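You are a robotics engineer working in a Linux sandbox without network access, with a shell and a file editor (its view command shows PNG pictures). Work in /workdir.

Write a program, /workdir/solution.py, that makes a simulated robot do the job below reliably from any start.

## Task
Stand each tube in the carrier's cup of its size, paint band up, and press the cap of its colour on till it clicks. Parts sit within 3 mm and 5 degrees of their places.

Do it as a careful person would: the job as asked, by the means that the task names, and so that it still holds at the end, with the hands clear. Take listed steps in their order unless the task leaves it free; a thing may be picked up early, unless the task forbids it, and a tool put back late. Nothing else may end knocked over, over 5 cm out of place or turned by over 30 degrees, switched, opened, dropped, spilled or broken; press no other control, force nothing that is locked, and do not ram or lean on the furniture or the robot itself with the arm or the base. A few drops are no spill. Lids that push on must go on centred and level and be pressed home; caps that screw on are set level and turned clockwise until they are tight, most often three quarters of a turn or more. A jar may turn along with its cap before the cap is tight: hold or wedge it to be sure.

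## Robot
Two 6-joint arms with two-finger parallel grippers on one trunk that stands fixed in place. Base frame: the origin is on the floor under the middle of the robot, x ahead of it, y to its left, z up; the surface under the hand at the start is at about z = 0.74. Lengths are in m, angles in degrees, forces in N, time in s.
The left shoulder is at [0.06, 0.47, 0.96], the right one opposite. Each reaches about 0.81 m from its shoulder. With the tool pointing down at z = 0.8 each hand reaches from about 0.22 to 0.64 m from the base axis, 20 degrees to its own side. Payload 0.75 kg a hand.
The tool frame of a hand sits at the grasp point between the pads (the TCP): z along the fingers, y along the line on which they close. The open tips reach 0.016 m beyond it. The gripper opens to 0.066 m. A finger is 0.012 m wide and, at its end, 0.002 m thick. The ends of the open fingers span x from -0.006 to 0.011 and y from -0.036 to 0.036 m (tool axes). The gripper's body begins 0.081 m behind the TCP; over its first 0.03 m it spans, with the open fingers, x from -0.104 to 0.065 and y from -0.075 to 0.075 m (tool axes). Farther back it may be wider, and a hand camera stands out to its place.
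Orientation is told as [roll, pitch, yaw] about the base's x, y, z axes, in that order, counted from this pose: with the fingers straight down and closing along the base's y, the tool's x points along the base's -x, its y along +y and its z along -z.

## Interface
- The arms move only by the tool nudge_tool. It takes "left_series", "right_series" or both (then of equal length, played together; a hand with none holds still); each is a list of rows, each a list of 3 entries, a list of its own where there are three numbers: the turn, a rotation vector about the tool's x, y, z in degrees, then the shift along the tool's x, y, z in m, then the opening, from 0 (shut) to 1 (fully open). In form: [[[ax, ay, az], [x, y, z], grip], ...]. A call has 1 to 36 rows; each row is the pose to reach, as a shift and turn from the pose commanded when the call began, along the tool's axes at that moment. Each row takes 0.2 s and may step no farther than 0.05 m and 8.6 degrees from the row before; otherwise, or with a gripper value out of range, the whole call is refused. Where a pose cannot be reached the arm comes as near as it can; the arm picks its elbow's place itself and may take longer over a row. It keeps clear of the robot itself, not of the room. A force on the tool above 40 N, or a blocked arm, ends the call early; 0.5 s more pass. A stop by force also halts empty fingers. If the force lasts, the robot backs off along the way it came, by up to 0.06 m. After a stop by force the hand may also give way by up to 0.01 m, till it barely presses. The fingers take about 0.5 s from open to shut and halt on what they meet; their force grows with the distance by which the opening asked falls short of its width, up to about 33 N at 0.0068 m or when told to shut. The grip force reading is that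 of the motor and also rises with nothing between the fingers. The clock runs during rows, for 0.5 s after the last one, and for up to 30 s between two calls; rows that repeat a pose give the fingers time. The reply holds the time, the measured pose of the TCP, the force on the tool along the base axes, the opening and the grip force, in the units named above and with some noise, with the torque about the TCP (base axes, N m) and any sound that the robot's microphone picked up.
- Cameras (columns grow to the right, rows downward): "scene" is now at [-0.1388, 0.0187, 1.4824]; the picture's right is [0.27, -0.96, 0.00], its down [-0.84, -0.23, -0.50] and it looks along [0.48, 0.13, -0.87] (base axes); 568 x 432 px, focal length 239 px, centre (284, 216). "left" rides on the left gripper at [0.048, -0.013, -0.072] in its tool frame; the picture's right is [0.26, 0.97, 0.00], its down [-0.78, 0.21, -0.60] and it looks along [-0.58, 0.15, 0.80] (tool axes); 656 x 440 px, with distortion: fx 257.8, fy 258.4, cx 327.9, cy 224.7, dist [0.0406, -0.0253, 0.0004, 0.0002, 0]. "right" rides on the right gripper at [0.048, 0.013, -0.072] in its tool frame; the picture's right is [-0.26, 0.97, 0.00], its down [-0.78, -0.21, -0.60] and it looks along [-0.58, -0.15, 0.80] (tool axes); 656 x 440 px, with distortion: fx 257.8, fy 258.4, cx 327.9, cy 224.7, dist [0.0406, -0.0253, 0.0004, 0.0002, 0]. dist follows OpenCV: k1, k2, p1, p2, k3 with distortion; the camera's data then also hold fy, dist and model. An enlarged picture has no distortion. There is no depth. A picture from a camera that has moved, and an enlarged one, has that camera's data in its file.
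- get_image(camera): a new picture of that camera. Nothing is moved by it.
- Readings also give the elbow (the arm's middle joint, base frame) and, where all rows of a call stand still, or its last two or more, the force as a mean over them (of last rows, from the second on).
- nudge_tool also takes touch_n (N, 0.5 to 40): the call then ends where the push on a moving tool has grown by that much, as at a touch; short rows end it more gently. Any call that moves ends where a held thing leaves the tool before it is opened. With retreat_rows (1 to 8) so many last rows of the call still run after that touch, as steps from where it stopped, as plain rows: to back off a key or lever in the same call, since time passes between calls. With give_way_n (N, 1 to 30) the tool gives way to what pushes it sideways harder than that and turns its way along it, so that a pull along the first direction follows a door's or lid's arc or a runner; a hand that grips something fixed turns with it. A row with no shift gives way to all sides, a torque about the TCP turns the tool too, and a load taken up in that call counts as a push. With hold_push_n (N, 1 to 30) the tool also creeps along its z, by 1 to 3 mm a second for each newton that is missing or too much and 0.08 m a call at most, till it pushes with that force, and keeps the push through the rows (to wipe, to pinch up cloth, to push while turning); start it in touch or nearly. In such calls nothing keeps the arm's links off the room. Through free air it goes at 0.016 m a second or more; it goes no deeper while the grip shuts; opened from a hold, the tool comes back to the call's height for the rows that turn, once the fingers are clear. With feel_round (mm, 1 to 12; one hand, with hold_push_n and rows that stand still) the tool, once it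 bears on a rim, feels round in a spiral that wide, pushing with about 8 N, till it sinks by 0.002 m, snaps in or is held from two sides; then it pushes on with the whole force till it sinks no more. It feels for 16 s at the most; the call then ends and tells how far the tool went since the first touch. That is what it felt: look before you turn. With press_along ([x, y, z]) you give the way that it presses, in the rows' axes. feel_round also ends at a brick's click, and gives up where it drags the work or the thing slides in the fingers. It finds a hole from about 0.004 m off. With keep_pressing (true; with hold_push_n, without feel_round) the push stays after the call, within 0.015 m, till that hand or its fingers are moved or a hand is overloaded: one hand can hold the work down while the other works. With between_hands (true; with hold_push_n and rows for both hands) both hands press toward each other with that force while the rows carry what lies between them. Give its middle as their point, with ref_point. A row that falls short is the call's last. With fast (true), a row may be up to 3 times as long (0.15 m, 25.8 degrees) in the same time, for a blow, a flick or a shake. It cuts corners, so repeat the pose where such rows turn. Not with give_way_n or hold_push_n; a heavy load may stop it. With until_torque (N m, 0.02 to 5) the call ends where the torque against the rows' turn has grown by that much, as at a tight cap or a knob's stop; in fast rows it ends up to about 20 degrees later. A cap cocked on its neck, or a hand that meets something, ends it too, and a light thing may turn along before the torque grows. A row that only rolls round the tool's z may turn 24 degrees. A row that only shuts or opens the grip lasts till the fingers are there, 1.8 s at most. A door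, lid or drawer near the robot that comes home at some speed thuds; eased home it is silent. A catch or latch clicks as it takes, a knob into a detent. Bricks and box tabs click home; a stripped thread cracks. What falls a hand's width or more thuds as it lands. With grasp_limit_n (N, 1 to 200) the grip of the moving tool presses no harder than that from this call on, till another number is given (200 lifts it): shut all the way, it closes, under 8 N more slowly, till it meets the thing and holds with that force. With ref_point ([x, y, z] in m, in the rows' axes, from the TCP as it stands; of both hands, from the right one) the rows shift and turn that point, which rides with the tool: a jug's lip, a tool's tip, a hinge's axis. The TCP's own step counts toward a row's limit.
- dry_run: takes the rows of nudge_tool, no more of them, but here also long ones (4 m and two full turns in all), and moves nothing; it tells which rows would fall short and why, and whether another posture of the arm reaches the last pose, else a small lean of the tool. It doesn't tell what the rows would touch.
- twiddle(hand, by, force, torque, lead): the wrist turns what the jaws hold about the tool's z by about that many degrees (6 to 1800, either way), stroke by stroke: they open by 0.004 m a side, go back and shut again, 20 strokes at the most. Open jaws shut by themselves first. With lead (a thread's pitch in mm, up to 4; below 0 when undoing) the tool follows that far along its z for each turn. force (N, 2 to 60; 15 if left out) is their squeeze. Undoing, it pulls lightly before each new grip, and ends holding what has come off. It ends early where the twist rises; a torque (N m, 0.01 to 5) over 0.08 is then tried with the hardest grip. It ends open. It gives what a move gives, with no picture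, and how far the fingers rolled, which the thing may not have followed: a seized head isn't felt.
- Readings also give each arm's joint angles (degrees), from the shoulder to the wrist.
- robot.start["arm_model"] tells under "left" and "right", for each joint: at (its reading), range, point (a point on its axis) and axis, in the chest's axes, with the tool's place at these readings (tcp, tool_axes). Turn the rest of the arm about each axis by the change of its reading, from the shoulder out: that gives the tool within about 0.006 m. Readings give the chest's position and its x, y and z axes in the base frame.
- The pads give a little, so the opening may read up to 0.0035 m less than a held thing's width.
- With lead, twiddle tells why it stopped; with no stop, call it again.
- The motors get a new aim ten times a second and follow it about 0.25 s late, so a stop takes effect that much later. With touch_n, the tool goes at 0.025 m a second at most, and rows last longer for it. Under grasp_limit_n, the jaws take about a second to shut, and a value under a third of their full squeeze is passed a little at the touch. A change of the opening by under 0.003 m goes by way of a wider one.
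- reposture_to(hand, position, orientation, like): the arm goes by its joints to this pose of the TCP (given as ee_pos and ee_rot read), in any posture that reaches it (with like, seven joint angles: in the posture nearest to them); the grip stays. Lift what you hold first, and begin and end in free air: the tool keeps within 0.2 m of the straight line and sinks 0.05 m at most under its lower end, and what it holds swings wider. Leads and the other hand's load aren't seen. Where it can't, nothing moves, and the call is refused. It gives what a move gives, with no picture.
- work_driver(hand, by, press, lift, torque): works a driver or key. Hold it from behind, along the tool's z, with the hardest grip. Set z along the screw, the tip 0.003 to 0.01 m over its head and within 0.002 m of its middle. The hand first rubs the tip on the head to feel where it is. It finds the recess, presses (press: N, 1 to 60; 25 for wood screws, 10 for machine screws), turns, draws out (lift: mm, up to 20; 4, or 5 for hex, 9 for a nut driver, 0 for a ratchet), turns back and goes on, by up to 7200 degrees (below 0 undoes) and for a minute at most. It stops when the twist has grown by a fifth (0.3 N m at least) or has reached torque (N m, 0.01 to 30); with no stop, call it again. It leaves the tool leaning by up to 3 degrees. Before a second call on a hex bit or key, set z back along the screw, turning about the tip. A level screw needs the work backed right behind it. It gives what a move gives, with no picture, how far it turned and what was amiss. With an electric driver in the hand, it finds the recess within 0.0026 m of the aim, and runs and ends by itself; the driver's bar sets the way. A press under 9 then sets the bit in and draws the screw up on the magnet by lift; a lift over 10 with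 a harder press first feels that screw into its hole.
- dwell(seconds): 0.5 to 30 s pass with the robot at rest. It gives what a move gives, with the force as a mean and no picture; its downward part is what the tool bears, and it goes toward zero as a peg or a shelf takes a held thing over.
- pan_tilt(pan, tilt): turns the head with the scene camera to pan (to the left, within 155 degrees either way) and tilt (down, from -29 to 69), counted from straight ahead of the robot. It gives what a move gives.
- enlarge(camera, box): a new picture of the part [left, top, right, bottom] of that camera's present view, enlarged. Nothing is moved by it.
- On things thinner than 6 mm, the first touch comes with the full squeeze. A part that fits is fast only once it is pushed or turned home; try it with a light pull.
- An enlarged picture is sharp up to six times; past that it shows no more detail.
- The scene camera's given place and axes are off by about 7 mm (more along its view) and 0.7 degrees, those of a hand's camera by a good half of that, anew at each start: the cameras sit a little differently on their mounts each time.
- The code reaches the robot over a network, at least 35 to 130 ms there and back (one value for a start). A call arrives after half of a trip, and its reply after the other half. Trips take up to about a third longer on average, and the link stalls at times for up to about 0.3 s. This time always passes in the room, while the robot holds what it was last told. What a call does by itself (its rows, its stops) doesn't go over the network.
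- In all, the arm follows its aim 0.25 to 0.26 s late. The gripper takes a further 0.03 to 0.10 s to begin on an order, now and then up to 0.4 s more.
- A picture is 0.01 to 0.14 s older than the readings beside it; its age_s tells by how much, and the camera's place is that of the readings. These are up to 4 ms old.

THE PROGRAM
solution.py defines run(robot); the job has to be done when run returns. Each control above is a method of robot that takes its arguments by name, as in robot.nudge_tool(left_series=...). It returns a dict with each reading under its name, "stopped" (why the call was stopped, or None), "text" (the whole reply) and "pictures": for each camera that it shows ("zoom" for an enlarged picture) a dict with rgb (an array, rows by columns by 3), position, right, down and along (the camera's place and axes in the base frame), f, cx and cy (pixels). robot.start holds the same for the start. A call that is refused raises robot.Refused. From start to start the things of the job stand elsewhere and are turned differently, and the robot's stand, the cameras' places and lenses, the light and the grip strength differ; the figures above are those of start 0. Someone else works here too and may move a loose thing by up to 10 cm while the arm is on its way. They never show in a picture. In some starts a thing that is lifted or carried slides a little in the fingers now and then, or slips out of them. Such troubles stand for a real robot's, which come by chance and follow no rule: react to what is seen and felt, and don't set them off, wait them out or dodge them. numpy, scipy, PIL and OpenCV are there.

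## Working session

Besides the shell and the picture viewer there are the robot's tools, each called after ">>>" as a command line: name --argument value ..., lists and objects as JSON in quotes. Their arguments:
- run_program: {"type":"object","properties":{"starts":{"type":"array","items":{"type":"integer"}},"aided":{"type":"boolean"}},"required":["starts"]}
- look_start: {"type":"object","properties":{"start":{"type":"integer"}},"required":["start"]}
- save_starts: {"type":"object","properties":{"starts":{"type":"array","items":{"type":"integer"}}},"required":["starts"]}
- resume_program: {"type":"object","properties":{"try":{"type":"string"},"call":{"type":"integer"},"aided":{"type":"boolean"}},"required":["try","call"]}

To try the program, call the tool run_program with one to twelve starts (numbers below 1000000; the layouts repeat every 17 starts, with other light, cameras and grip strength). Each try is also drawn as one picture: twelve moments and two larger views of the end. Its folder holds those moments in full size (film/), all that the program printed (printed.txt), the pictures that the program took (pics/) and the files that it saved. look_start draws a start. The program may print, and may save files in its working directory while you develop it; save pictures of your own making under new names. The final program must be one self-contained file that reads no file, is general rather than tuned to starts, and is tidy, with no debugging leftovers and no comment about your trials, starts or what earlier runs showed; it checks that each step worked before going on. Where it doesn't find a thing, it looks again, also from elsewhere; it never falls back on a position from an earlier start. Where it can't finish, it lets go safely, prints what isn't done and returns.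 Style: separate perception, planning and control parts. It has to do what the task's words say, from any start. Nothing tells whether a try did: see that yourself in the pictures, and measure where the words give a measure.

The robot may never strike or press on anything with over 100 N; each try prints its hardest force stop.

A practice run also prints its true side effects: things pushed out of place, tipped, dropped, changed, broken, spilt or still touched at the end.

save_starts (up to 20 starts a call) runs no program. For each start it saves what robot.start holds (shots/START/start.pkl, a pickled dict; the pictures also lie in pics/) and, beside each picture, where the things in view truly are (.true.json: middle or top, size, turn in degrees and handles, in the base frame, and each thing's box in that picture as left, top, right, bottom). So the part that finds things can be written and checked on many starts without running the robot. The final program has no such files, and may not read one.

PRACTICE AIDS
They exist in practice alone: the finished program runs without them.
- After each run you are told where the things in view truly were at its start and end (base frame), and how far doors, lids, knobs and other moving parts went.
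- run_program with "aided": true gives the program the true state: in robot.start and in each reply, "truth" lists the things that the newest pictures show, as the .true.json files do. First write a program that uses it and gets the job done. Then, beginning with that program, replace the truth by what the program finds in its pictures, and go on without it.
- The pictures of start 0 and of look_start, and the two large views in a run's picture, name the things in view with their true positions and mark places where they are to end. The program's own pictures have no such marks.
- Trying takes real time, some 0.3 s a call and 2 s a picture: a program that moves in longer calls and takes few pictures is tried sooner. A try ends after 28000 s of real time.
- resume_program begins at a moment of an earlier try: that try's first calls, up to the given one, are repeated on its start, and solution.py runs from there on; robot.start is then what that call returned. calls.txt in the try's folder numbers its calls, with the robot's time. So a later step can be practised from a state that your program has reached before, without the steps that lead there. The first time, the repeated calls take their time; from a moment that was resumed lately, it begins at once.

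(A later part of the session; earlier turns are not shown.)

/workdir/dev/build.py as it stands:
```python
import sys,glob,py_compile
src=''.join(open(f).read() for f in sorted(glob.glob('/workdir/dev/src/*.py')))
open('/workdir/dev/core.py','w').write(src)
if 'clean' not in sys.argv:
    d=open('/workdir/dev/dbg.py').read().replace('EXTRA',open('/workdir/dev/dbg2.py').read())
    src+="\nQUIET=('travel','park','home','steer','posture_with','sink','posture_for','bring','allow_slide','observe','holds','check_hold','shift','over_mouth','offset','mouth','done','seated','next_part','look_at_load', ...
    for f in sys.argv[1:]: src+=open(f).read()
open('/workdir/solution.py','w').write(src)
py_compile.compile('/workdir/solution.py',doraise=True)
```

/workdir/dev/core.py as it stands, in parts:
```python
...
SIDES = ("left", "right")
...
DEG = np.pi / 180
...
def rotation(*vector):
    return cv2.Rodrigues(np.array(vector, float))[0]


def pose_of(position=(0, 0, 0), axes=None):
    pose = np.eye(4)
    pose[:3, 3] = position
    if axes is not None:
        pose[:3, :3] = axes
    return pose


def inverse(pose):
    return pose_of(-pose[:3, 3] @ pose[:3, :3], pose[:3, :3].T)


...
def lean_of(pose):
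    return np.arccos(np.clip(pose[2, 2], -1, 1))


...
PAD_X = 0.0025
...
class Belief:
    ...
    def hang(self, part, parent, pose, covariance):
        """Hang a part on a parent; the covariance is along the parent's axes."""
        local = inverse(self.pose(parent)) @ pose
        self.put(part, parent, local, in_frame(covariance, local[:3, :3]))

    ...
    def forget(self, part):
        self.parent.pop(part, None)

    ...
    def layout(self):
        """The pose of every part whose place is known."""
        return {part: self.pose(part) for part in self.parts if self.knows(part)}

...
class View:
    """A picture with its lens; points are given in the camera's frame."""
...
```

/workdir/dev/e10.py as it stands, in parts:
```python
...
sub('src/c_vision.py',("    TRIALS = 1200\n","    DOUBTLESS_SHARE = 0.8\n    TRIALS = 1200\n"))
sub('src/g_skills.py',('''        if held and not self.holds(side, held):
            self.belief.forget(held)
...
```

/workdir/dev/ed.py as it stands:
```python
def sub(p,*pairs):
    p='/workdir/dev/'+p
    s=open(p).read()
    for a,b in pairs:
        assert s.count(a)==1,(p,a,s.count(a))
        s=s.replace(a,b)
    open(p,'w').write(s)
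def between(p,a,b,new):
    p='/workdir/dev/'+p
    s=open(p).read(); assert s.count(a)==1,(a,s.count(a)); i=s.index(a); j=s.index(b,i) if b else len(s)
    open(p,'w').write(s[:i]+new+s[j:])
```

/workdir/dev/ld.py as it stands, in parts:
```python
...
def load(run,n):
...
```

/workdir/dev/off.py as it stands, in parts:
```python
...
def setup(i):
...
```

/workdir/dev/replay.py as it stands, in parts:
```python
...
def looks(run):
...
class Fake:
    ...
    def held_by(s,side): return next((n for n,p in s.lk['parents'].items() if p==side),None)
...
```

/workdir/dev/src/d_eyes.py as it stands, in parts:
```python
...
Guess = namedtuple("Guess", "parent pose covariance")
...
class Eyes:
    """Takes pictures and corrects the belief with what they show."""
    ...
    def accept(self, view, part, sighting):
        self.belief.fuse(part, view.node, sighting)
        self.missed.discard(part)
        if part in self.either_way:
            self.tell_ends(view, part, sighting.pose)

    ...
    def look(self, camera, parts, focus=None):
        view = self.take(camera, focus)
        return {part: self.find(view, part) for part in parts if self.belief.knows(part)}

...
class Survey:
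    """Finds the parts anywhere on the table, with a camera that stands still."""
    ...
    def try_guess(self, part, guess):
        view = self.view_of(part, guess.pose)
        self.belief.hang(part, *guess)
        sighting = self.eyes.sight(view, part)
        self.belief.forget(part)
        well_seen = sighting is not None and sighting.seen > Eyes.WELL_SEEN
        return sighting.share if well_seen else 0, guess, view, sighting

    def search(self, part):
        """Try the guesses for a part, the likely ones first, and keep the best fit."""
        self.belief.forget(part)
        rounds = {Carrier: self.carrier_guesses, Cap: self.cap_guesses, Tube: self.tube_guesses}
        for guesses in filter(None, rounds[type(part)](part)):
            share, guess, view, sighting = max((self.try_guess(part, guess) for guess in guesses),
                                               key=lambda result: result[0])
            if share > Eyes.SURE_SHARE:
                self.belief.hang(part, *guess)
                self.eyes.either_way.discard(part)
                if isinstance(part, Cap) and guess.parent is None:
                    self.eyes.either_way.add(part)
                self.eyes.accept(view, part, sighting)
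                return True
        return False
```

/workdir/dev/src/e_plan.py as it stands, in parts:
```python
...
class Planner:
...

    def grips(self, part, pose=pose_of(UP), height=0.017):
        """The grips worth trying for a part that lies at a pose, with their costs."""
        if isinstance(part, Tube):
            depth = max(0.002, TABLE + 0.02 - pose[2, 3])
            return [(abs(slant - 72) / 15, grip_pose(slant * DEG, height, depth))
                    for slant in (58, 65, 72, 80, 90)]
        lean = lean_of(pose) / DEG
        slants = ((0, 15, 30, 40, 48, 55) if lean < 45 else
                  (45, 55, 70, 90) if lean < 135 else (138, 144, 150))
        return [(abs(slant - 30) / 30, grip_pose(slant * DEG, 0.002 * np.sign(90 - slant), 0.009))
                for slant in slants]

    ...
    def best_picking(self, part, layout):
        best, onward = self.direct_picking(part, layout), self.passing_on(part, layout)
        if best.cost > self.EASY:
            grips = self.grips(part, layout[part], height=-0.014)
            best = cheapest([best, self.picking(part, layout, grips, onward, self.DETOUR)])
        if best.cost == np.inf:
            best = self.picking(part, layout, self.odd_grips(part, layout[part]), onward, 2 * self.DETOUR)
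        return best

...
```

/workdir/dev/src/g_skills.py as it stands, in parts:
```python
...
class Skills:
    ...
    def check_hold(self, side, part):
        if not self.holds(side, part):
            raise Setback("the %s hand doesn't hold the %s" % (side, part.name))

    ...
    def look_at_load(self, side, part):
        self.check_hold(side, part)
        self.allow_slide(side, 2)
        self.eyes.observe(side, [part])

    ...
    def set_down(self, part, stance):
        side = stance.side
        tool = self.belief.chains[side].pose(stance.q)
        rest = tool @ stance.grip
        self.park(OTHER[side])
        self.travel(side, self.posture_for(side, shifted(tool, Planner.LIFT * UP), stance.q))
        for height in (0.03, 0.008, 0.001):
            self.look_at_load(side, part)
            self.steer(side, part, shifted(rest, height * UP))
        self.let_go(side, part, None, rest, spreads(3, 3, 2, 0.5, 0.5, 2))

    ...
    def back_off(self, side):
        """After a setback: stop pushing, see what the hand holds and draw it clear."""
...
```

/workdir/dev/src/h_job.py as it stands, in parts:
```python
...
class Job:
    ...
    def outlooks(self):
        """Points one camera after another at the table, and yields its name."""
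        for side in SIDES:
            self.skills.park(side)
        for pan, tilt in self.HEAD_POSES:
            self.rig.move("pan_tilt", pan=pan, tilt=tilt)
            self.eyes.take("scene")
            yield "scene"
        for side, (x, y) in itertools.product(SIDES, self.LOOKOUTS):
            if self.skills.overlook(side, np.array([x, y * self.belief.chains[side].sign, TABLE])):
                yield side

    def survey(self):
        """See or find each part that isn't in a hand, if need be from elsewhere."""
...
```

```bash
cd /workdir/dev; cat t16.py; cat replay.py; cat ld.py; cat dbg2.py
```

```text
import sys
from replay import *
run='/workdir/runs/'+sys.argv[1]; LK=looks(run); start=start_of(int(run.split('start')[-1]))
Fake.held_by=lambda s,side: next((PARTS[n] for n,p in s.lk['parents'].items() if p==side),None)
ims=[]
for lk in LK:
    if lk['n'] in map(int,sys.argv[3:]) and lk['part']==sys.argv[2]:
        part=PARTS[lk['part']]; v=view_of(lk); f=OutlineFit(v,part,hider(lk,part,start))
        s=f.fit(*lk['expect']); im=np.ascontiguousarray(v.rgb[:,:,::-1].astype(np.uint8))
        tr=f.trace(lk['expect'][0] if s is None else s.pose); Z=3
        im=cv2.resize(im,None,fx=Z,fy=Z,interpolation=cv2.INTER_CUBIC)
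        if s is not None:
            print(lk['n'],lk['camera'],tr.count,'seen %.2f share %.2f sur %.1f'%(s.seen,s.share,s.surprise),lk['cam'][:3,:3]@(s.pose[:3,3]-lk['expect'][0][:3,3])*1000)
            off,found=f.find_edges(tr,1.5*max(1,np.median(tr.scale)/4000))
            for p,o,fo,sc in zip(tr.pixels,off,found,tr.scale): cv2.circle(im,tuple(int(x) for x in (p+.5)*Z),2,(0,255,0) if fo and abs(o)<1.7*np.hypot(.45,.00015*sc) else (255,0,255),-1)
        else: print(lk['n'],lk['camera'],tr.count,None)
        c=(v.project(lk['expect'][0][:3,3])*Z).astype(int); im=cv2.copyMakeBorder(im,200,200,200,200,0)
        ims.append(im[c[1]:c[1]+400,c[0]:c[0]+400])
cv2.imwrite('/workdir/v/a.png',np.hstack(ims))
import pickle,glob,json
from core import *
from PIL import Image
np.set_printoptions(precision=2, suppress=True, linewidth=220)
_c=Carrier(); _t=[Tube(c,_c) for c in TUBE_RADII]; PARTS={p.name:p for p in [_c]+_t+[Cap(t) for t in _t]}
def looks(run):
    L=pickle.load(open(run+'/log.pkl','rb'))
    metas={f[:-5]:json.load(open(f)) for f in glob.glob(run+'/pics/*.json') if 'true' not in f}
    for lk in L['looks']:
        m=lk['meta']
        for f,mm in metas.items():
            if all(np.allclose(mm[k],m[k]) for k in ('position','along','f','cx','cy','age_s') if k in m and k in mm):
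                lk['file']=f+'.png'; break
    return L['looks']
_v={}
def view_of(lk):
    if lk['file'] not in _v:
        if len(_v)>20: _v.clear()
        _v[lk['file']]=View(lk['camera'],dict(lk['meta'],rgb=np.array(Image.open(lk['file']).convert('RGB'))))
    return _v[lk['file']]
class Fake:
    def __init__(s,lk,start):
        s.lk=lk; s.chains={d:Chain(d,start) for d in SIDES}
    def pose(s,node): return s.lk['cam']
    def held_by(s,side): return next((n for n,p in s.lk['parents'].items() if p==side),None)
    def layout(s): return {PARTS[n]:T for n,T in s.lk['layout'].items()}
    def arm_balls(s,side):
        q=s.lk['joints'][side]; e=s.lk['errors'][side]
        return np.vstack(s.chains[side].balls(q+e[0]+e[2]+e[1]*s.chains[side].torques(q,0),s.lk['openings'][side]))
def hider(lk,part,start):
    e=Eyes.__new__(Eyes); e.belief=Fake(lk,start); return e.hider(view_of(lk),part)
def start_of(i): return pickle.load(open(f'/workdir/shots/{i%17}/start.pkl','rb'))
"""load a state dump into a belief and planner"""
import pickle,glob
from core import *
np.set_printoptions(precision=2, suppress=True, linewidth=200)
def load(run,n):
    run='/workdir/runs/'+run
    first=pickle.load(open(sorted(glob.glob(run+'/st/*.pkl'))[0],'rb'))
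    S=pickle.load(open(run+'/st/%04d.pkl'%n,'rb')); start=S['start'] or pickle.load(open('/workdir/shots/%d/start.pkl'%(int(run.split('start')[-1])%17),'rb'))
    carrier=Carrier(); tubes={c:Tube(c,carrier) for c in TUBE_RADII}; caps={c:Cap(tubes[c]) for c in TUBE_RADII}
    parts=[carrier,*tubes.values(),*caps.values()]; N={p.name:p for p in parts}
    b=Belief({s:Chain(s,start) for s in SIDES},parts)
    for k,v in S['belief'].items(): setattr(b,k,v)
    b.parent={N.get(k,k):N.get(v,v) for k,v in S['parent'].items()}
    b.local={N.get(k,k):v for k,v in S['local'].items()}
    pl=Planner(b,carrier); pl.tubes=tubes; pl.caps=caps; return b,pl,S
```

```bash
cd /workdir; sed -n 450,490p runs/027_start45/out.txt | cut -c1-220; cd dev; python3 - <<'E'
from replay import *
LK=looks('/workdir/runs/027_start45')
for lk in LK:
    if lk['part']=='green tube' and lk['n']>615: print(lk['n'],lk['camera'],lk['result'],lk.get('file'),lk['truth']['green tube']['tilt'],lk['truth']['green tube']['centre'])
E
```

```text
   ## heard 608 snap
609 [731s cpu 39] let_go right blue cap blue tube  
     614 right blue cap found n 73 share 0.79 sur 0.7 innov [-0.62  0.2  -0.66] err [-0.78 -4.01 -0.52] tilt 0/0.0
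     615 scene blue cap found n 62 share 0.95 sur 0.7 innov [-0.13 -0.41  0.01] err [-0.88 -4.38 -0.52] tilt 0/0.2
615 [736s cpu 39] advance green tube
615 [736s cpu 39] fetch green tube
615 [736s cpu 40] pick green tube 
618 [739s cpu 40] grasp green tube  
     624 left green tube found n 228 share 0.89 sur 1.5 innov [-0.3  -1.11  0.65] err [ 2.4  -1.51 -0.52] tilt 90/89.6
      step 625 miss [ 0.59 -0.78  1.44] turn [ 0.06 -0.26  0.03] F [0.2, -0.3, 1.6]
     627 left green tube found n 224 share 0.87 sur 0.9 innov [ 0.04 -0.24  0.36] err [ 2.43 -1.56 -0.53] tilt 90/89.6
      step 628 miss [-0.73 -0.1   0.34] turn [-0.02  0.15  0.  ] F [0.0, -0.6, 1.9]
     630 left green tube found n 224 share 0.84 sur 1.6 innov [-0.21 -0.35  0.43] err [ 2.51 -1.67 -0.55] tilt 90/89.7
      step 631 miss [-0.16  0.76 -0.31] turn [-0.   0.1  0.1] F [-1.4, 1.1, 1.4]
      poor 636 left green tube seen 0.85 share 0.28 surprise 5.1
      poor 636 left green tube seen 0.84 share 0.46 surprise 2.2
     636 left green tube missing WIDE n 190 share 0.46 sur 2.2 innov [ 2.35  0.05 -8.59] err [ 2.78 -2.7   5.49] tilt 114/89.7
636 [753s cpu 40] note green tube the green tube isn't seen where it was
636 [753s cpu 40] take_stock
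636 [753s cpu 40] back_off left
637 [754s cpu 40] back_off right
637 [754s cpu 40] survey
     644 scene carrier found n 333 share 0.83 sur 0.3 innov [-0.86  0.4   0.92] err [ 0.02 -4.23  0.2 ] tilt 0/0.0
     645 scene yellow tube found n 53 share 0.89 sur 1.3 innov [ 0.07 -0.62 -0.2 ] err [-0.36 -4.88  0.02] tilt 0/0.1
     645 scene red tube found n 63 share 0.89 sur 1.1 innov [ 0.09 -0.47 -0.28] err [-0.54 -4.06 -0.1 ] tilt 0/0.2
     644 scene blue tube found n 110 share 0.91 sur 0.9 innov [-0.11 -0.19 -0.25] err [-1.01 -4.36 -0.21] tilt 0/0.1
     645 scene yellow cap found n 58 share 0.98 sur 0.4 innov [-0.49  0.11  0.5 ] err [-0.36 -4.78 -0.22] tilt 0/0.2
     645 scene red cap found n 66 share 0.95 sur 0.3 innov [-0.01 -0.05 -0.02] err [-0.81 -4.2  -0.18] tilt 0/0.4
     644 scene blue cap found n 73 share 1.00 sur 0.3 innov [-0.05 -0.03  0.02] err [-1.04 -4.46 -0.4 ] tilt 0/0.1
     646 scene green cap found n 82 share 0.96 sur 1.3 innov [-0.56  0.59  0.06] err [-1.19 -3.    0.3 ] tilt 0/0.1
646 [763s cpu 41] advance green tube
646 [763s cpu 41] deliver left green tube
646 [763s cpu 41] hand_over left green tube 
      poor 653 left green tube seen 0.82 share 0.45 surprise 4.1
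      poor 653 left green tube seen 0.83 share 0.32 surprise 1.9
     653 left green tube missing WIDE n 182 share 0.32 sur 1.9 innov [  1.18 -10.64   1.59] err [-0.47  2.18 -1.13] tilt 25/0.7
653 [772s cpu 41] note green tube the green tube isn't seen where it was
653 [772s cpu 41] take_stock
653 [772s cpu 41] back_off left
654 [773s cpu 41] back_off right
654 [773s cpu 41] survey
624 left found /workdir/runs/027_start45/pics/672_left.png 90 [0.44, 0.328, 0.777]
627 left found /workdir/runs/027_start45/pics/676_left.png 90 [0.44, 0.328, 0.777]
630 left found /workdir/runs/027_start45/pics/679_left.png 90 [0.44, 0.328, 0.777]
636 left missing /workdir/runs/027_start45/pics/685_left.png 114 [0.44, 0.329, 0.831]
653 left missing /workdir/runs/027_start45/pics/702_left.png 25 [0.356, -0.004, 0.998]
672 left missing /workdir/runs/027_start45/pics/721_left.png 25 [0.358, -0.003, 0.998]
691 left missing /workdir/runs/027_start45/pics/740_left.png 25 [0.436, -0.003, 0.997]
710 left missing /workdir/runs/027_start45/pics/759_left.png 26 [0.362, 0.0, 0.997]
730 left missing /workdir/runs/027_start45/pics/779_left.png 25 [0.435, -0.004, 0.998]
751 left missing /workdir/runs/027_start45/pics/800_left.png 28 [0.359, -0.002, 0.997]
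771 left missing /workdir/runs/027_start45/pics/820_left.png 28 [0.437, -0.003, 0.997]
```

```bash
cd /workdir/dev; cat > t30.py <<'E'
import pickle,glob,sys
import numpy as np
from core import *
for run in sorted(glob.glob('/workdir/runs/02[0-37]_*')):
    try: L=pickle.load(open(run+'/log.pkl','rb'))
    except Exception as e: continue
    gf=max(max(c['r'].get(s+'_grip_force',0) for s in SIDES) for c in L['calls'])
    seen=set(); out=[]
    for lk in L['looks']:
        p=lk['part']
        if 'tube' in p and lk['parents'].get(p) in SIDES and p not in seen and p in lk['truth']:
            seen.add(p)
            side=lk['parents'][p]
            out.append('%s %d'%(p[:1],lk['truth'][p]['tilt']-90))
    print(run[-11:],'%.0f'%gf,out)
E
python3 t30.py; cat t14.py
```

```text
021_start27 22 ['y 0']
022_start27 23 ['y 0', 'b 0', 'r 0', 'g 0']
022_start29 34 ['r 0', 'y 0', 'b 0', 'g 0']
023_start30 32 ['g 0', 'b 0', 'r 0', 'y 0']
023_start31 26 ['y 0', 'r 0', 'b 0', 'g 0']
023_start32 28 ['y 0', 'b 0', 'g 0', 'r 0']
023_start33 34 ['y 0', 'r 0', 'b 0', 'g 0']
023_start34 34 ['g 0', 'b 0', 'r 0', 'y 0']
023_start35 34 ['g 0', 'b 0', 'r 0', 'y 0']
027_start42 33 ['y 1', 'r 0', 'b 0', 'g 0']
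027_start43 34 ['y 0', 'r 0', 'b 0', 'g 0']
027_start44 32 ['y 0', 'b 0', 'r 0', 'g 0']
027_start45 27 ['y 0', 'r 8', 'b 12', 'g 24']
027_start46 34 ['r 0', 'b 0', 'y 0', 'g 0']
027_start47 34 ['g 0', 'b 0', 'r -1', 'y -1']
027_start48 34 ['y 0', 'r -1', 'b 0', 'g 0']
027_start49 34 ['y 0', 'b 0', 'r 0', 'g 0']
027_start53 34 ['y 0', 'r 0', 'b 0', 'g 0']
027_start54 34 ['y 0', 'r 0', 'b 0', 'g 0']
"""dry plan of the whole job on each layout"""
from off import *
import sys
def dry(b,pl,verbose=True):
    out=[]; ok=True
    order=pl.order(list(pl.caps.values()))
    for cap in order:
        for part in (cap.mate,cap):
            txt=part.name.replace(' ','')[:1]+part.name.split()[1][0]+':'
            for k in range(6):
                L=b.layout(); side=b.parent[part]
                if side is None:
                    st=pl.best_picking(part,L)
                    if st.cost==np.inf: txt+='NOPICK'; ok=False; break
                    b.joints[st.side]=st.q; b.hang(part,st.side,b.pose(st.side)@st.grip,np.eye(6)); txt+='%s%.0f(%.1f)'%(st.side[0].upper(),np.arccos(-st.grip[2,2])/DEG,st.cost)
                    continue
                g=b.local[part]; d=pl.placing(side,part,g,L); t=pl.passing_on(part,L)(side,g) if d.cost>pl.EASY else d
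                if t.cost<d.cost and t.side!=side:
                    gi,ta=pl.meeting(part,side,t.grip); b.joints[ta.side]=ta.q; b.hang(part,ta.side,b.pose(ta.side)@ta.grip,np.eye(6)); txt+='>H%.0f'%(np.arccos(-t.grip[2,2])/DEG); b.joints[side]=pl.parked(side)
                elif t.cost<d.cost:
                    b.hang(part,None,b.chains[side].pose(t.q)@t.grip,np.eye(6)); txt+='>T'
                elif d.cost==np.inf: txt+='NOPLACE'; ok=False; break
                else:
                    try: w=pl.waiting(part,d); txt+='[%.1f %d]'%(d.cost,1000*(b.chains[side].pose(w)[2,3]-b.chains[side].pose(d.q)[2,3]))
                    except Setback: txt+='NOWAIT'; ok=False
                    break
            b.hang(part,part.mate,part.home(b.layout()),np.eye(6)); out.append(txt)
            for s in SIDES: b.joints[s]=pl.parked(s)
    return ok,' '.join(out)
if __name__=='__main__':
  for i in map(int,sys.argv[1:]):
    t=time.time(); b,pl=setup(i); ok,txt=dry(b,pl); print(i,ok,'%.0fs'%(time.time()-t),txt,flush=True)
```

```bash
cd /workdir/dev; cp -r src src_v4; python3 - <<'E'
from ed import *
between('src/d_eyes.py','    def search(self, part):',None,'''    def adopt(self, part, guesses):
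        """Keep the best of some guesses for a part, if it fits well."""
        share, guess, view, sighting = max((self.try_guess(part, guess) for guess in guesses),
                                           key=lambda result: result[0])
        if share <= Eyes.SURE_SHARE:
            return False
        self.belief.hang(part, *guess)
        self.eyes.either_way.discard(part)
        if isinstance(part, Cap) and guess.parent is None:
            self.eyes.either_way.add(part)
        self.eyes.accept(view, part, sighting)
        return True

    def search(self, part):
        """Look for a part anywhere, in the likely poses first."""
        self.belief.forget(part)
        rounds = {Carrier: self.carrier_guesses, Cap: self.cap_guesses, Tube: self.tube_guesses}
        return any(self.adopt(part, guesses) for guesses in rounds[type(part)](part) if guesses)

    def search_hand(self, part):
        """Look for a held part that has swung about the line between the pads."""
        pose, leeway = self.belief.pose(part), Eyes.LEEWAY["held"]
        pads = self.belief.pose(self.camera) @ pose_of((PAD_X, 0, 0.005))
        swings = [pads @ pose_of(axes=rotation(0, angle, 0)) @ inverse(pads)
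                  for angle in np.arange(-84, 85, 12) * DEG]
        if not self.adopt(part, [Guess(self.camera, swing @ pose, leeway) for swing in swings]):
            self.belief.hang(part, self.camera, pose, leeway)

''')
sub('src/h_job.py',('''        for side in SIDES:
            self.skills.back_off(side)
        self.survey()''','''        for side in SIDES:
            self.skills.back_off(side)
            if self.belief.held_by(side) in self.eyes.missed:
                Survey(self.eyes, side).search_hand(self.belief.held_by(side))
        self.survey()'''))
sub('src/g_skills.py',('''        for height in (0.03, 0.008, 0.001):
            self.look_at_load(side, part)
''','''        for height in (0.03, 0.008, 0.001):
            self.check_hold(side, part)
            self.eyes.look(side, [part])
'''))
E
python3 build.py; cat > t31.py <<'E'
import sys,json,time
from ld import *
from replay import looks
from PIL import Image
run='027_start45'; LK=looks('/workdir/runs/'+run)
for n in (636,653,672,691,751):
    b,pl,S=load(run,n)
    lk=[l for l in LK if l['n']==n][0]
    pic=dict(lk['meta'],rgb=np.array(Image.open(lk['file']).convert('RGB')))
    e=Eyes.__new__(Eyes); e.belief=b; e.missed=set(); e.either_way=set(); e.take=lambda cam,focus=None: View(cam,pic)
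    part=b.held_by('left'); s=Survey(e,'left')
    f=s.try_guess
    def g(part,guess):
        r=f(part,guess); print('%.2f'%r[0],end=' '); return r
    s.try_guess=g
    t=time.time(); s.search_hand(part); print('\n',n,'%.1fs'%(time.time()-t),b.pose(part)[:3,3],lean_of(b.pose(part))/DEG,lk['truth'][part.name]['centre'],lk['truth'][part.name]['tilt'])
E
python3 t31.py
```

```text
0.16 0.17 0.32 0.31 0.18 0.22 0.33 0.35 0.82 0.92 0.79 0.74 0.44 0.12 0.14 
 636 1.7s [0.44 0.33 0.83] 114.08994590317292 [0.44, 0.329, 0.831] 114
0.22 0.24 0.34 0.24 0.34 0.23 0.29 0.43 0.58 0.86 0.77 0.50 0.38 0.25 0.11 
 653 1.7s [ 0.36 -0.01  1.  ] 25.171415575032523 [0.356, -0.004, 0.998] 25
0.14 0.19 0.18 0.16 0.28 0.27 0.26 0.42 0.83 0.82 0.76 0.51 0.22 0.20 0.16 
 672 1.7s [ 0.36 -0.01  1.  ] 25.00382775309155 [0.358, -0.003, 0.998] 25
0.26 0.24 0.26 0.29 0.34 0.24 0.29 0.45 0.80 0.86 0.79 0.50 0.24 0.17 0.16 
 691 1.7s [ 0.44 -0.01  1.  ] 25.019488746352238 [0.436, -0.003, 0.997] 25
0.26 0.24 0.39 0.32 0.32 0.20 0.30 0.29 0.58 0.82 0.83 0.34 0.27 0.19 0.41 
 751 1.6s [ 0.36 -0.01  1.  ] 28.016369871118613 [0.359, -0.002, 0.997] 28
```

```bash
cd /workdir/dev; python3 t14.py $(seq 0 16) > /tmp/planA.txt 2>&1 &
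sleep 3; cd /workdir/dev; sed -i 's/height=0.017/height=0.01/; s/height=-0.014/height=-0.006/' src/e_plan.py; python3 build.py; python3 t14.py $(seq 0 16) > /tmp/planB.txt 2>&1; wait; paste -d'\n' /tmp/planA.txt /tmp/planB.txt
```

```text
0 True 11s gt:L72(1.2)[0.1 72] gc:R30(0.1)[0.0 52] bt:L72(1.5)[0.0 148] bc:L15(0.9)[0.0 52] rt:L72(2.0)[0.1 148] rc:R40(1.4)[0.8 52] yt:L90(3.7)[0.2 148] yc:L40(1.1)[0.3 52]
0 True 11s gt:L72(0.7)[0.1 71] gc:R30(0.1)[0.0 52] bt:L72(0.6)[0.0 148] bc:L15(0.9)[0.0 52] rt:L72(1.0)[0.1 148] rc:R40(1.4)[0.8 52] yt:L90(2.8)[0.6 148] yc:L40(1.1)[0.3 52]
1 True 8s gt:L72(1.4)[0.4 72] gc:L48(2.9)[0.4 52] bt:L72(1.5)[0.0 148] bc:R48(1.7)[0.8 52] rt:L72(2.2)[0.1 148] rc:R40(0.8)[0.1 52] yt:L80(3.2)[0.1 148] yc:R30(0.3)[0.0 52]
1 True 7s gt:L72(0.9)[0.4 71] gc:L48(2.9)[0.4 52] bt:L72(0.7)[0.1 148] bc:R48(1.7)[0.8 52] rt:L72(1.1)[0.1 148] rc:R40(0.8)[0.1 52] yt:L80(2.0)[0.0 148] yc:R30(0.3)[0.0 52]
2 True 6s yt:L80(6.1)[2.1 71] yc:L55(6.9)[1.7 52] rt:L72(2.4)[0.4 148] rc:R48(1.5)[0.6 52] bt:L72(1.6)[0.1 148] bc:R40(0.7)[0.0 52] gt:L72(1.2)[0.1 148] gc:R30(0.3)[0.0 52]
2 True 6s yt:L80(5.6)[2.9 71] yc:L55(6.9)[1.7 52] rt:L72(1.7)[0.4 148] rc:R48(1.5)[0.6 52] bt:L72(0.7)[0.1 148] bc:R40(0.7)[0.0 52] gt:L72(0.5)[0.1 148] gc:R30(0.3)[0.0 52]
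3 True 7s yt:L80(6.4)[3.1 72] yc:R48(2.8)[2.0 52] rt:L80(2.5)[0.1 148] rc:R40(1.1)[0.4 52] bt:L72(1.6)[0.1 148] bc:R30(0.4)[0.1 52] gt:L72(1.2)[0.1 148] gc:R30(0.3)[0.0 52]
3 True 7s yt:L80(8.0)>H80[0.6 72] yc:R48(2.8)[2.0 52] rt:L72(1.8)[0.5 148] rc:R40(1.1)[0.4 52] bt:L72(0.7)[0.1 148] bc:R30(0.4)[0.1 52] gt:L72(0.5)[0.1 148] gc:R30(0.3)[0.0 52]
4 True 7s gt:L72(9.5)>H72[3.1 72] gc:R55(4.7)[1.9 52] bt:L72(7.0)>H72[0.3 148] bc:R40(0.9)[0.2 52] rt:L72(6.8)>H72[0.0 148] rc:R30(0.3)[0.0 52] yt:L72(7.3)>H72[0.0 148] yc:R30(0.0)[0.0 52]
4 True 7s gt:L72(8.3)>H72[2.7 71] gc:R55(4.7)[1.9 52] bt:L72(5.8)>H72[0.3 148] bc:R40(0.9)[0.2 52] rt:L72(5.6)>H72[0.0 148] rc:R30(0.3)[0.0 52] yt:L72(6.1)>H72[0.0 148] yc:R30(0.0)[0.0 52]
5 True 9s gt:L72(3.0)[1.9 71] gc:R40(1.4)[0.7 52] bt:L72(1.9)[0.4 148] bc:L40(0.8)[0.1 52] rt:L72(2.2)[0.3 148] rc:R40(0.9)[0.2 52] yt:L90(3.5)[0.0 148] yc:R40(1.0)[0.3 52]
5 True 8s gt:L65(3.1)[2.0 72] gc:R40(1.4)[0.7 52] bt:L72(1.1)[0.5 148] bc:L40(0.8)[0.1 52] rt:L72(1.3)[0.4 148] rc:R40(0.9)[0.2 52] yt:L90(2.7)[0.5 148] yc:R40(1.0)[0.3 52]
6 True 11s gt:L72(1.5)[0.4 71] gc:R40(0.6)[0.0 52] bt:L72(1.9)[0.3 148] bc:R40(0.9)[0.2 52] rt:L72(2.2)[0.3 148] rc:R40(1.0)[0.4 52] yt:L80(3.5)[0.1 148] yc:R40(1.1)[0.5 52]
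6 True 11s bt:L72(1.0)[0.4 72] bc:R30(0.6)[0.3 52] rt:L72(1.8)[0.5 148] rc:R40(1.0)[0.4 52] yt:L80(2.2)[0.1 148] yc:R40(1.1)[0.5 52] gt:L72(4.9)[4.5 148] gc:R40(0.9)[0.4 52]
7 True 8s yt:L80(3.8)[0.7 72] yc:R48(1.7)[0.5 52] rt:L72(2.3)[0.4 148] rc:R40(0.8)[0.1 52] bt:L72(1.6)[0.0 148] bc:R30(0.2)[0.0 52] gt:L72(1.2)[0.1 148] gc:R30(0.3)[0.0 52]
7 True 7s yt:L80(3.2)[1.4 71] yc:R48(1.7)[0.5 52] rt:L72(1.6)[0.3 148] rc:R40(0.8)[0.1 52] bt:L72(0.7)[0.1 148] bc:R30(0.2)[0.0 52] gt:L72(0.5)[0.1 148] gc:R30(0.3)[0.0 52]
8 True 7s yt:L80(8.8)>H80[0.7 71] yc:R48(3.1)[1.9 52] rt:L72(3.1)[1.1 148] rc:R48(1.7)[0.5 52] bt:L72(1.9)[0.4 148] bc:L30(0.7)[0.7 52] gt:L72(1.2)[0.1 148] gc:L30(0.3)[0.0 52]
8 True 6s yt:L80(8.0)>H80[0.6 71] yc:R48(3.1)[1.9 52] rt:L72(2.7)[1.4 148] rc:R48(1.7)[0.5 52] bt:L72(1.1)[0.5 148] bc:L30(0.7)[0.7 52] gt:L72(0.5)[0.1 148] gc:L30(0.3)[0.0 52]
9 True 7s yt:L80(3.4)[0.0 72] yc:R48(2.5)[1.2 52] rt:L72(2.5)[0.5 148] rc:R40(0.7)[0.1 52] bt:L72(2.3)[0.7 148] bc:R30(0.3)[0.0 52] gt:L72(3.9)[2.8 148] gc:R30(0.3)[0.0 52]
9 True 7s yt:L80(2.1)[0.0 72] yc:R48(2.5)[1.2 52] rt:L72(1.8)[0.5 148] rc:R40(0.7)[0.1 52] bt:L72(1.4)[0.8 148] bc:R30(0.3)[0.0 52] gt:L72(3.5)[3.1 148] gc:R30(0.3)[0.0 52]
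10 True 16s yt:L80(3.8)[0.0 72] yc:R30(6.0)>TL40(0.8)[0.1 52] bt:L72(1.7)[0.2 148] bc:R48(4.0)[2.9 52] rt:L72(2.3)[0.4 148] rc:R30(6.1)>TL40(1.1)[0.4 52] gt:L72(1.5)[0.4 148] gc:R40(0.8)[0.1 52]
10 True 16s yt:L80(2.5)[0.0 71] yc:R30(6.0)>TL40(0.8)[0.1 52] bt:L72(0.7)[0.1 148] bc:R48(4.0)[2.9 52] rt:L72(1.6)[0.3 148] rc:R30(6.1)>TL40(1.1)[0.4 52] gt:L72(0.8)[0.4 148] gc:R40(0.8)[0.1 52]
11 True 5s yt:L80(10.7)>H72[3.3 71] yc:R55(5.3)[2.0 52] rt:L72(7.1)>H72[0.4 148] rc:R48(1.3)[0.4 52] bt:L72(6.7)>H72[0.1 148] bc:R30(0.4)[0.1 52] gt:L72(6.4)>H72[0.0 148] gc:R30(0.3)[0.0 52]
11 True 5s yt:L80(9.4)>H80[2.2 72] yc:R55(5.3)[2.0 52] rt:L72(6.7)>H72[0.4 148] rc:R48(1.3)[0.4 52] bt:L72(5.5)>H72[0.1 148] bc:R30(0.4)[0.1 52] gt:L72(5.4)>H72[0.0 148] gc:R30(0.3)[0.0 52]
12 True 8s rt:L72(2.0)[0.0 72] rc:R30(0.3)[0.0 52] yt:L80(5.8)[1.2 148] yc:R30(0.3)[0.0 52] bt:L72(1.5)[0.0 148] bc:R30(1.5)[1.2 52] gt:L72(1.1)[0.0 148] gc:R48(4.1)[3.4 52]
12 True 8s rt:L72(1.4)[0.1 72] rc:R30(0.3)[0.0 52] yt:L80(4.7)[1.4 148] yc:R30(0.3)[0.0 52] bt:L72(0.7)[0.1 148] bc:R30(1.5)[1.2 52] gt:L72(0.4)[0.0 148] gc:R48(4.1)[3.4 52]
13 True 6s gt:L72(2.4)[1.3 72] gc:R48(2.5)[1.3 52] bt:L72(1.7)[0.2 148] bc:R40(1.1)[0.4 52] rt:L72(2.2)[0.0 148] rc:R30(0.5)[0.2 52] yt:L80(3.1)[0.0 148] yc:R30(0.3)[0.0 52]
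13 True 6s gt:L72(2.1)[1.6 72] gc:R48(2.5)[1.3 52] bt:L72(0.8)[0.2 148] bc:R40(1.1)[0.4 52] rt:L72(1.1)[0.1 148] rc:R30(0.5)[0.2 52] yt:L80(2.0)[0.0 148] yc:R30(0.3)[0.0 52]
14 True 7s yt:L72(7.2)>H72[0.0 71] yc:R30(0.3)[0.0 52] rt:L72(4.0)[1.9 148] rc:R30(0.4)[0.2 52] bt:L72(2.1)[0.5 148] bc:R30(0.5)[0.2 52] gt:L72(1.1)[0.0 148] gc:R30(0.5)[0.2 52]
14 True 7s yt:L72(6.5)>H72[0.1 71] yc:R30(0.3)[0.0 52] rt:L65(4.2)[2.0 148] rc:R30(0.4)[0.2 52] bt:L72(1.2)[0.6 148] bc:R30(0.5)[0.2 52] gt:L72(0.6)[0.1 148] gc:R30(0.5)[0.2 52]
15 True 16s yt:L80(3.2)[0.1 72] yc:R30(6.0)>TL40(0.8)[0.1 52] bt:L72(1.6)[0.1 148] bc:L40(0.8)[0.1 52] rt:L72(2.5)[0.3 148] rc:R30(6.4)>TL40(1.0)[0.4 52] gt:L72(1.5)[0.5 148] gc:R30(0.4)[0.1 52]
15 True 16s yt:L80(2.0)[0.1 72] yc:R30(6.0)>TL40(0.8)[0.1 52] bt:L72(0.7)[0.1 148] bc:L40(0.8)[0.1 52] rt:L72(1.7)[0.3 148] rc:R30(6.4)>TL40(1.0)[0.4 52] gt:L72(0.8)[0.5 148] gc:R30(0.4)[0.1 52]
16 True 5s yt:L72(7.4)>H72[0.4 71] yc:R40(1.0)[0.4 52] rt:L80(7.3)>H72[0.2 148] rc:R40(0.7)[0.1 52] bt:L72(6.8)>H72[0.1 148] bc:R30(0.5)[0.2 52] gt:L72(1.6)[0.4 148] gc:R30(0.4)[0.1 52]
16 True 5s yt:L72(6.7)>H72[0.4 71] yc:R40(1.0)[0.4 52] rt:L80(7.0)>H72[0.2 148] rc:R40(0.7)[0.1 52] bt:L72(5.6)>H72[0.2 148] bc:R30(0.5)[0.2 52] gt:L72(0.8)[0.3 148] gc:R30(0.4)[0.1 52]
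```

```bash
cd /workdir/dev; cat off.py; python3 - <<'E'
from off import *
for i in range(17):
    b,pl=setup(i); L=b.layout(); c=L[pl.carrier]
    s='%2d carrier %.3f %.3f yaw %4.0f |'%(i,c[0,3],c[1,3],np.arctan2(c[1,0],c[0,0])/DEG)
    for t in pl.tubes.values(): T=L[t]; s+=' %s(%.2f %.2f %4.0f)'%(t.colour[0],T[0,3],T[1,3],np.arctan2(T[1,2],T[0,2])/DEG)
    s+=' |'
    for t in pl.caps.values(): T=L[t]; s+=' %s(%.2f %.2f)'%(t.colour[0],T[0,3],T[1,3])
    print(s, b.chains['left'].shoulder)
E
```

```text
"""offline helpers: a belief from the truth of a saved start"""
import pickle,json,time
from core import *
np.set_printoptions(precision=2, suppress=True, linewidth=200)
def setup(i):
    start=pickle.load(open(f'/workdir/shots/{i}/start.pkl','rb'))
    things=json.load(open(f'/workdir/shots/{i}/pics/000_scene.true.json'))['things']
    carrier=Carrier(); tubes={c:Tube(c,carrier) for c in TUBE_RADII}; caps={c:Cap(tubes[c]) for c in TUBE_RADII}
    parts=[carrier,*tubes.values(),*caps.values()]
    b=Belief({s:Chain(s,start) for s in SIDES},parts)
    for s in SIDES: b.joints[s]=np.delete(start[s+'_joint angles'],2)*DEG
    for t in things:
        c=np.array(t['centre'],float)
        if t['name']=='tube carrier':
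            R=rotation(0,0,t['yaw']*DEG); b.hang(carrier,None,pose_of(np.r_[c[:2],TABLE]+R@(0,0.006,0),R),spreads(1,1,1,1,1,1))
        elif t['name']=='end cap':
            col={26:'yellow',31:'red',36:'blue',41:'green'}[int(round(t['size'][0]*1000))]
            b.hang(caps[col],None,pose_of(c),spreads(1,1,1,1,1,1))
        elif 'banded' in t['name']:
            col=t['name'].split()[0]
            b.hang(tubes[col],None,lying(c,np.pi if col=='yellow' else 0),spreads(1,1,1,1,1,1))
    pl=Planner(b,carrier); pl.tubes=tubes; pl.caps=caps
    for tube in tubes.values():
        pose=b.pose(tube); across=unit(np.cross(pose[:3,2],UP))
        for along in (-0.04,0.04):
            centre=carry(pose,along*UP); b.fixtures.append(np.r_[centre[:2],TABLE+0.018,across,0.04,0.009])
    for s in SIDES: b.joints[s]=pl.parked(s)
    return b,pl
 0 carrier 0.397 0.060 yaw  -93 | y(0.34 0.39  180) r(0.34 0.26    0) b(0.34 0.46    0) g(0.34 0.33    0) | y(0.34 -0.13) r(0.38 -0.33) b(0.28 -0.05) g(0.53 -0.07) [0.06 0.47 0.96]
 1 carrier 0.523 0.051 yaw    9 | y(0.49 0.39  180) r(0.49 0.26    0) b(0.49 0.46    0) g(0.49 0.33    0) | y(0.51 -0.10) r(0.43 -0.07) b(0.42 -0.21) g(0.39 -0.15) [0.06 0.47 0.96]
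 2 carrier 0.548 0.007 yaw -176 | y(0.34 0.34  180) r(0.34 0.21    0) b(0.34 0.41    0) g(0.34 0.28    0) | y(0.34 -0.18) r(0.34 -0.12) b(0.29 -0.42) g(0.36 -0.29) [0.06 0.47 0.96]
 3 carrier 0.534 -0.019 yaw -177 | y(0.39 0.34  180) r(0.39 0.21    0) b(0.39 0.41    0) g(0.39 0.28    0) | y(0.37 -0.27) r(0.33 0.09) b(0.44 -0.22) g(0.47 -0.29) [0.06 0.47 0.96]
 4 carrier 0.631 -0.168 yaw   30 | y(0.44 0.29  180) r(0.44 0.16    0) b(0.44 0.36    0) g(0.44 0.23    0) | y(0.69 -0.39) r(0.30 -0.21) b(0.50 -0.45) g(0.37 -0.06) [0.06 0.47 0.96]
 5 carrier 0.505 0.028 yaw  -31 | y(0.34 0.39  180) r(0.34 0.26    0) b(0.34 0.46    0) g(0.34 0.33    0) | y(0.45 -0.18) r(0.28 -0.19) b(0.27 -0.13) g(0.30 -0.04) [0.06 0.47 0.96]
 6 carrier 0.417 0.072 yaw  -35 | y(0.39 0.34  180) r(0.39 0.21    0) b(0.39 0.41    0) g(0.39 0.28    0) | y(0.27 -0.18) r(0.35 -0.15) b(0.43 -0.38) g(0.33 -0.31) [0.06 0.47 0.96]
 7 carrier 0.496 -0.020 yaw  178 | y(0.39 0.29  180) r(0.39 0.16    0) b(0.39 0.36    0) g(0.39 0.23    0) | y(0.51 -0.11) r(0.46 -0.20) b(0.46 -0.29) g(0.57 -0.22) [0.06 0.47 0.96]
 8 carrier 0.564 -0.001 yaw  157 | y(0.39 0.34  180) r(0.39 0.21    0) b(0.39 0.41    0) g(0.39 0.28    0) | y(0.49 -0.14) r(0.27 -0.12) b(0.37 -0.09) g(0.31 0.03) [0.06 0.47 0.96]
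 9 carrier 0.516 -0.032 yaw -111 | y(0.39 0.34  180) r(0.39 0.21    0) b(0.39 0.41    0) g(0.39 0.28    0) | y(0.65 -0.18) r(0.31 -0.21) b(0.45 -0.29) g(0.31 -0.03) [0.06 0.47 0.96]
10 carrier 0.598 0.086 yaw -123 | y(0.39 0.39  180) r(0.39 0.26    0) b(0.39 0.46    0) g(0.39 0.33    0) | y(0.54 -0.10) r(0.59 -0.12) b(0.30 -0.26) g(0.42 -0.14) [0.06 0.47 0.96]
11 carrier 0.643 -0.166 yaw -179 | y(0.44 0.39  180) r(0.44 0.26    0) b(0.44 0.46    0) g(0.44 0.33    0) | y(0.48 -0.03) r(0.48 -0.32) b(0.32 -0.08) g(0.30 -0.25) [0.06 0.47 0.96]
12 carrier 0.426 0.050 yaw   92 | y(0.34 0.39  180) r(0.34 0.26    0) b(0.34 0.46    0) g(0.34 0.33    0) | y(0.28 0.07) r(0.28 -0.29) b(0.28 -0.20) g(0.35 -0.35) [0.06 0.47 0.96]
13 carrier 0.516 0.015 yaw   -9 | y(0.49 0.39  180) r(0.49 0.26    0) b(0.49 0.46    0) g(0.49 0.33    0) | y(0.62 -0.12) r(0.52 -0.17) b(0.39 -0.13) g(0.56 -0.26) [0.06 0.47 0.96]
14 carrier 0.488 -0.071 yaw  136 | y(0.39 0.24  180) r(0.39 0.11    0) b(0.39 0.31    0) g(0.39 0.18    0) | y(0.31 -0.19) r(0.30 -0.10) b(0.42 -0.30) g(0.49 -0.26) [0.06 0.47 0.96]
15 carrier 0.576 0.061 yaw -124 | y(0.49 0.39  180) r(0.49 0.26    0) b(0.49 0.46    0) g(0.49 0.33    0) | y(0.57 -0.15) r(0.49 -0.25) b(0.39 -0.04) g(0.49 -0.42) [0.06 0.47 0.96]
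16 carrier 0.597 -0.116 yaw  142 | y(0.44 0.24  180) r(0.44 0.11    0) b(0.44 0.31    0) g(0.44 0.18    0) | y(0.41 -0.40) r(0.46 -0.33) b(0.41 -0.18) g(0.37 0.01) [0.06 0.47 0.96]
```

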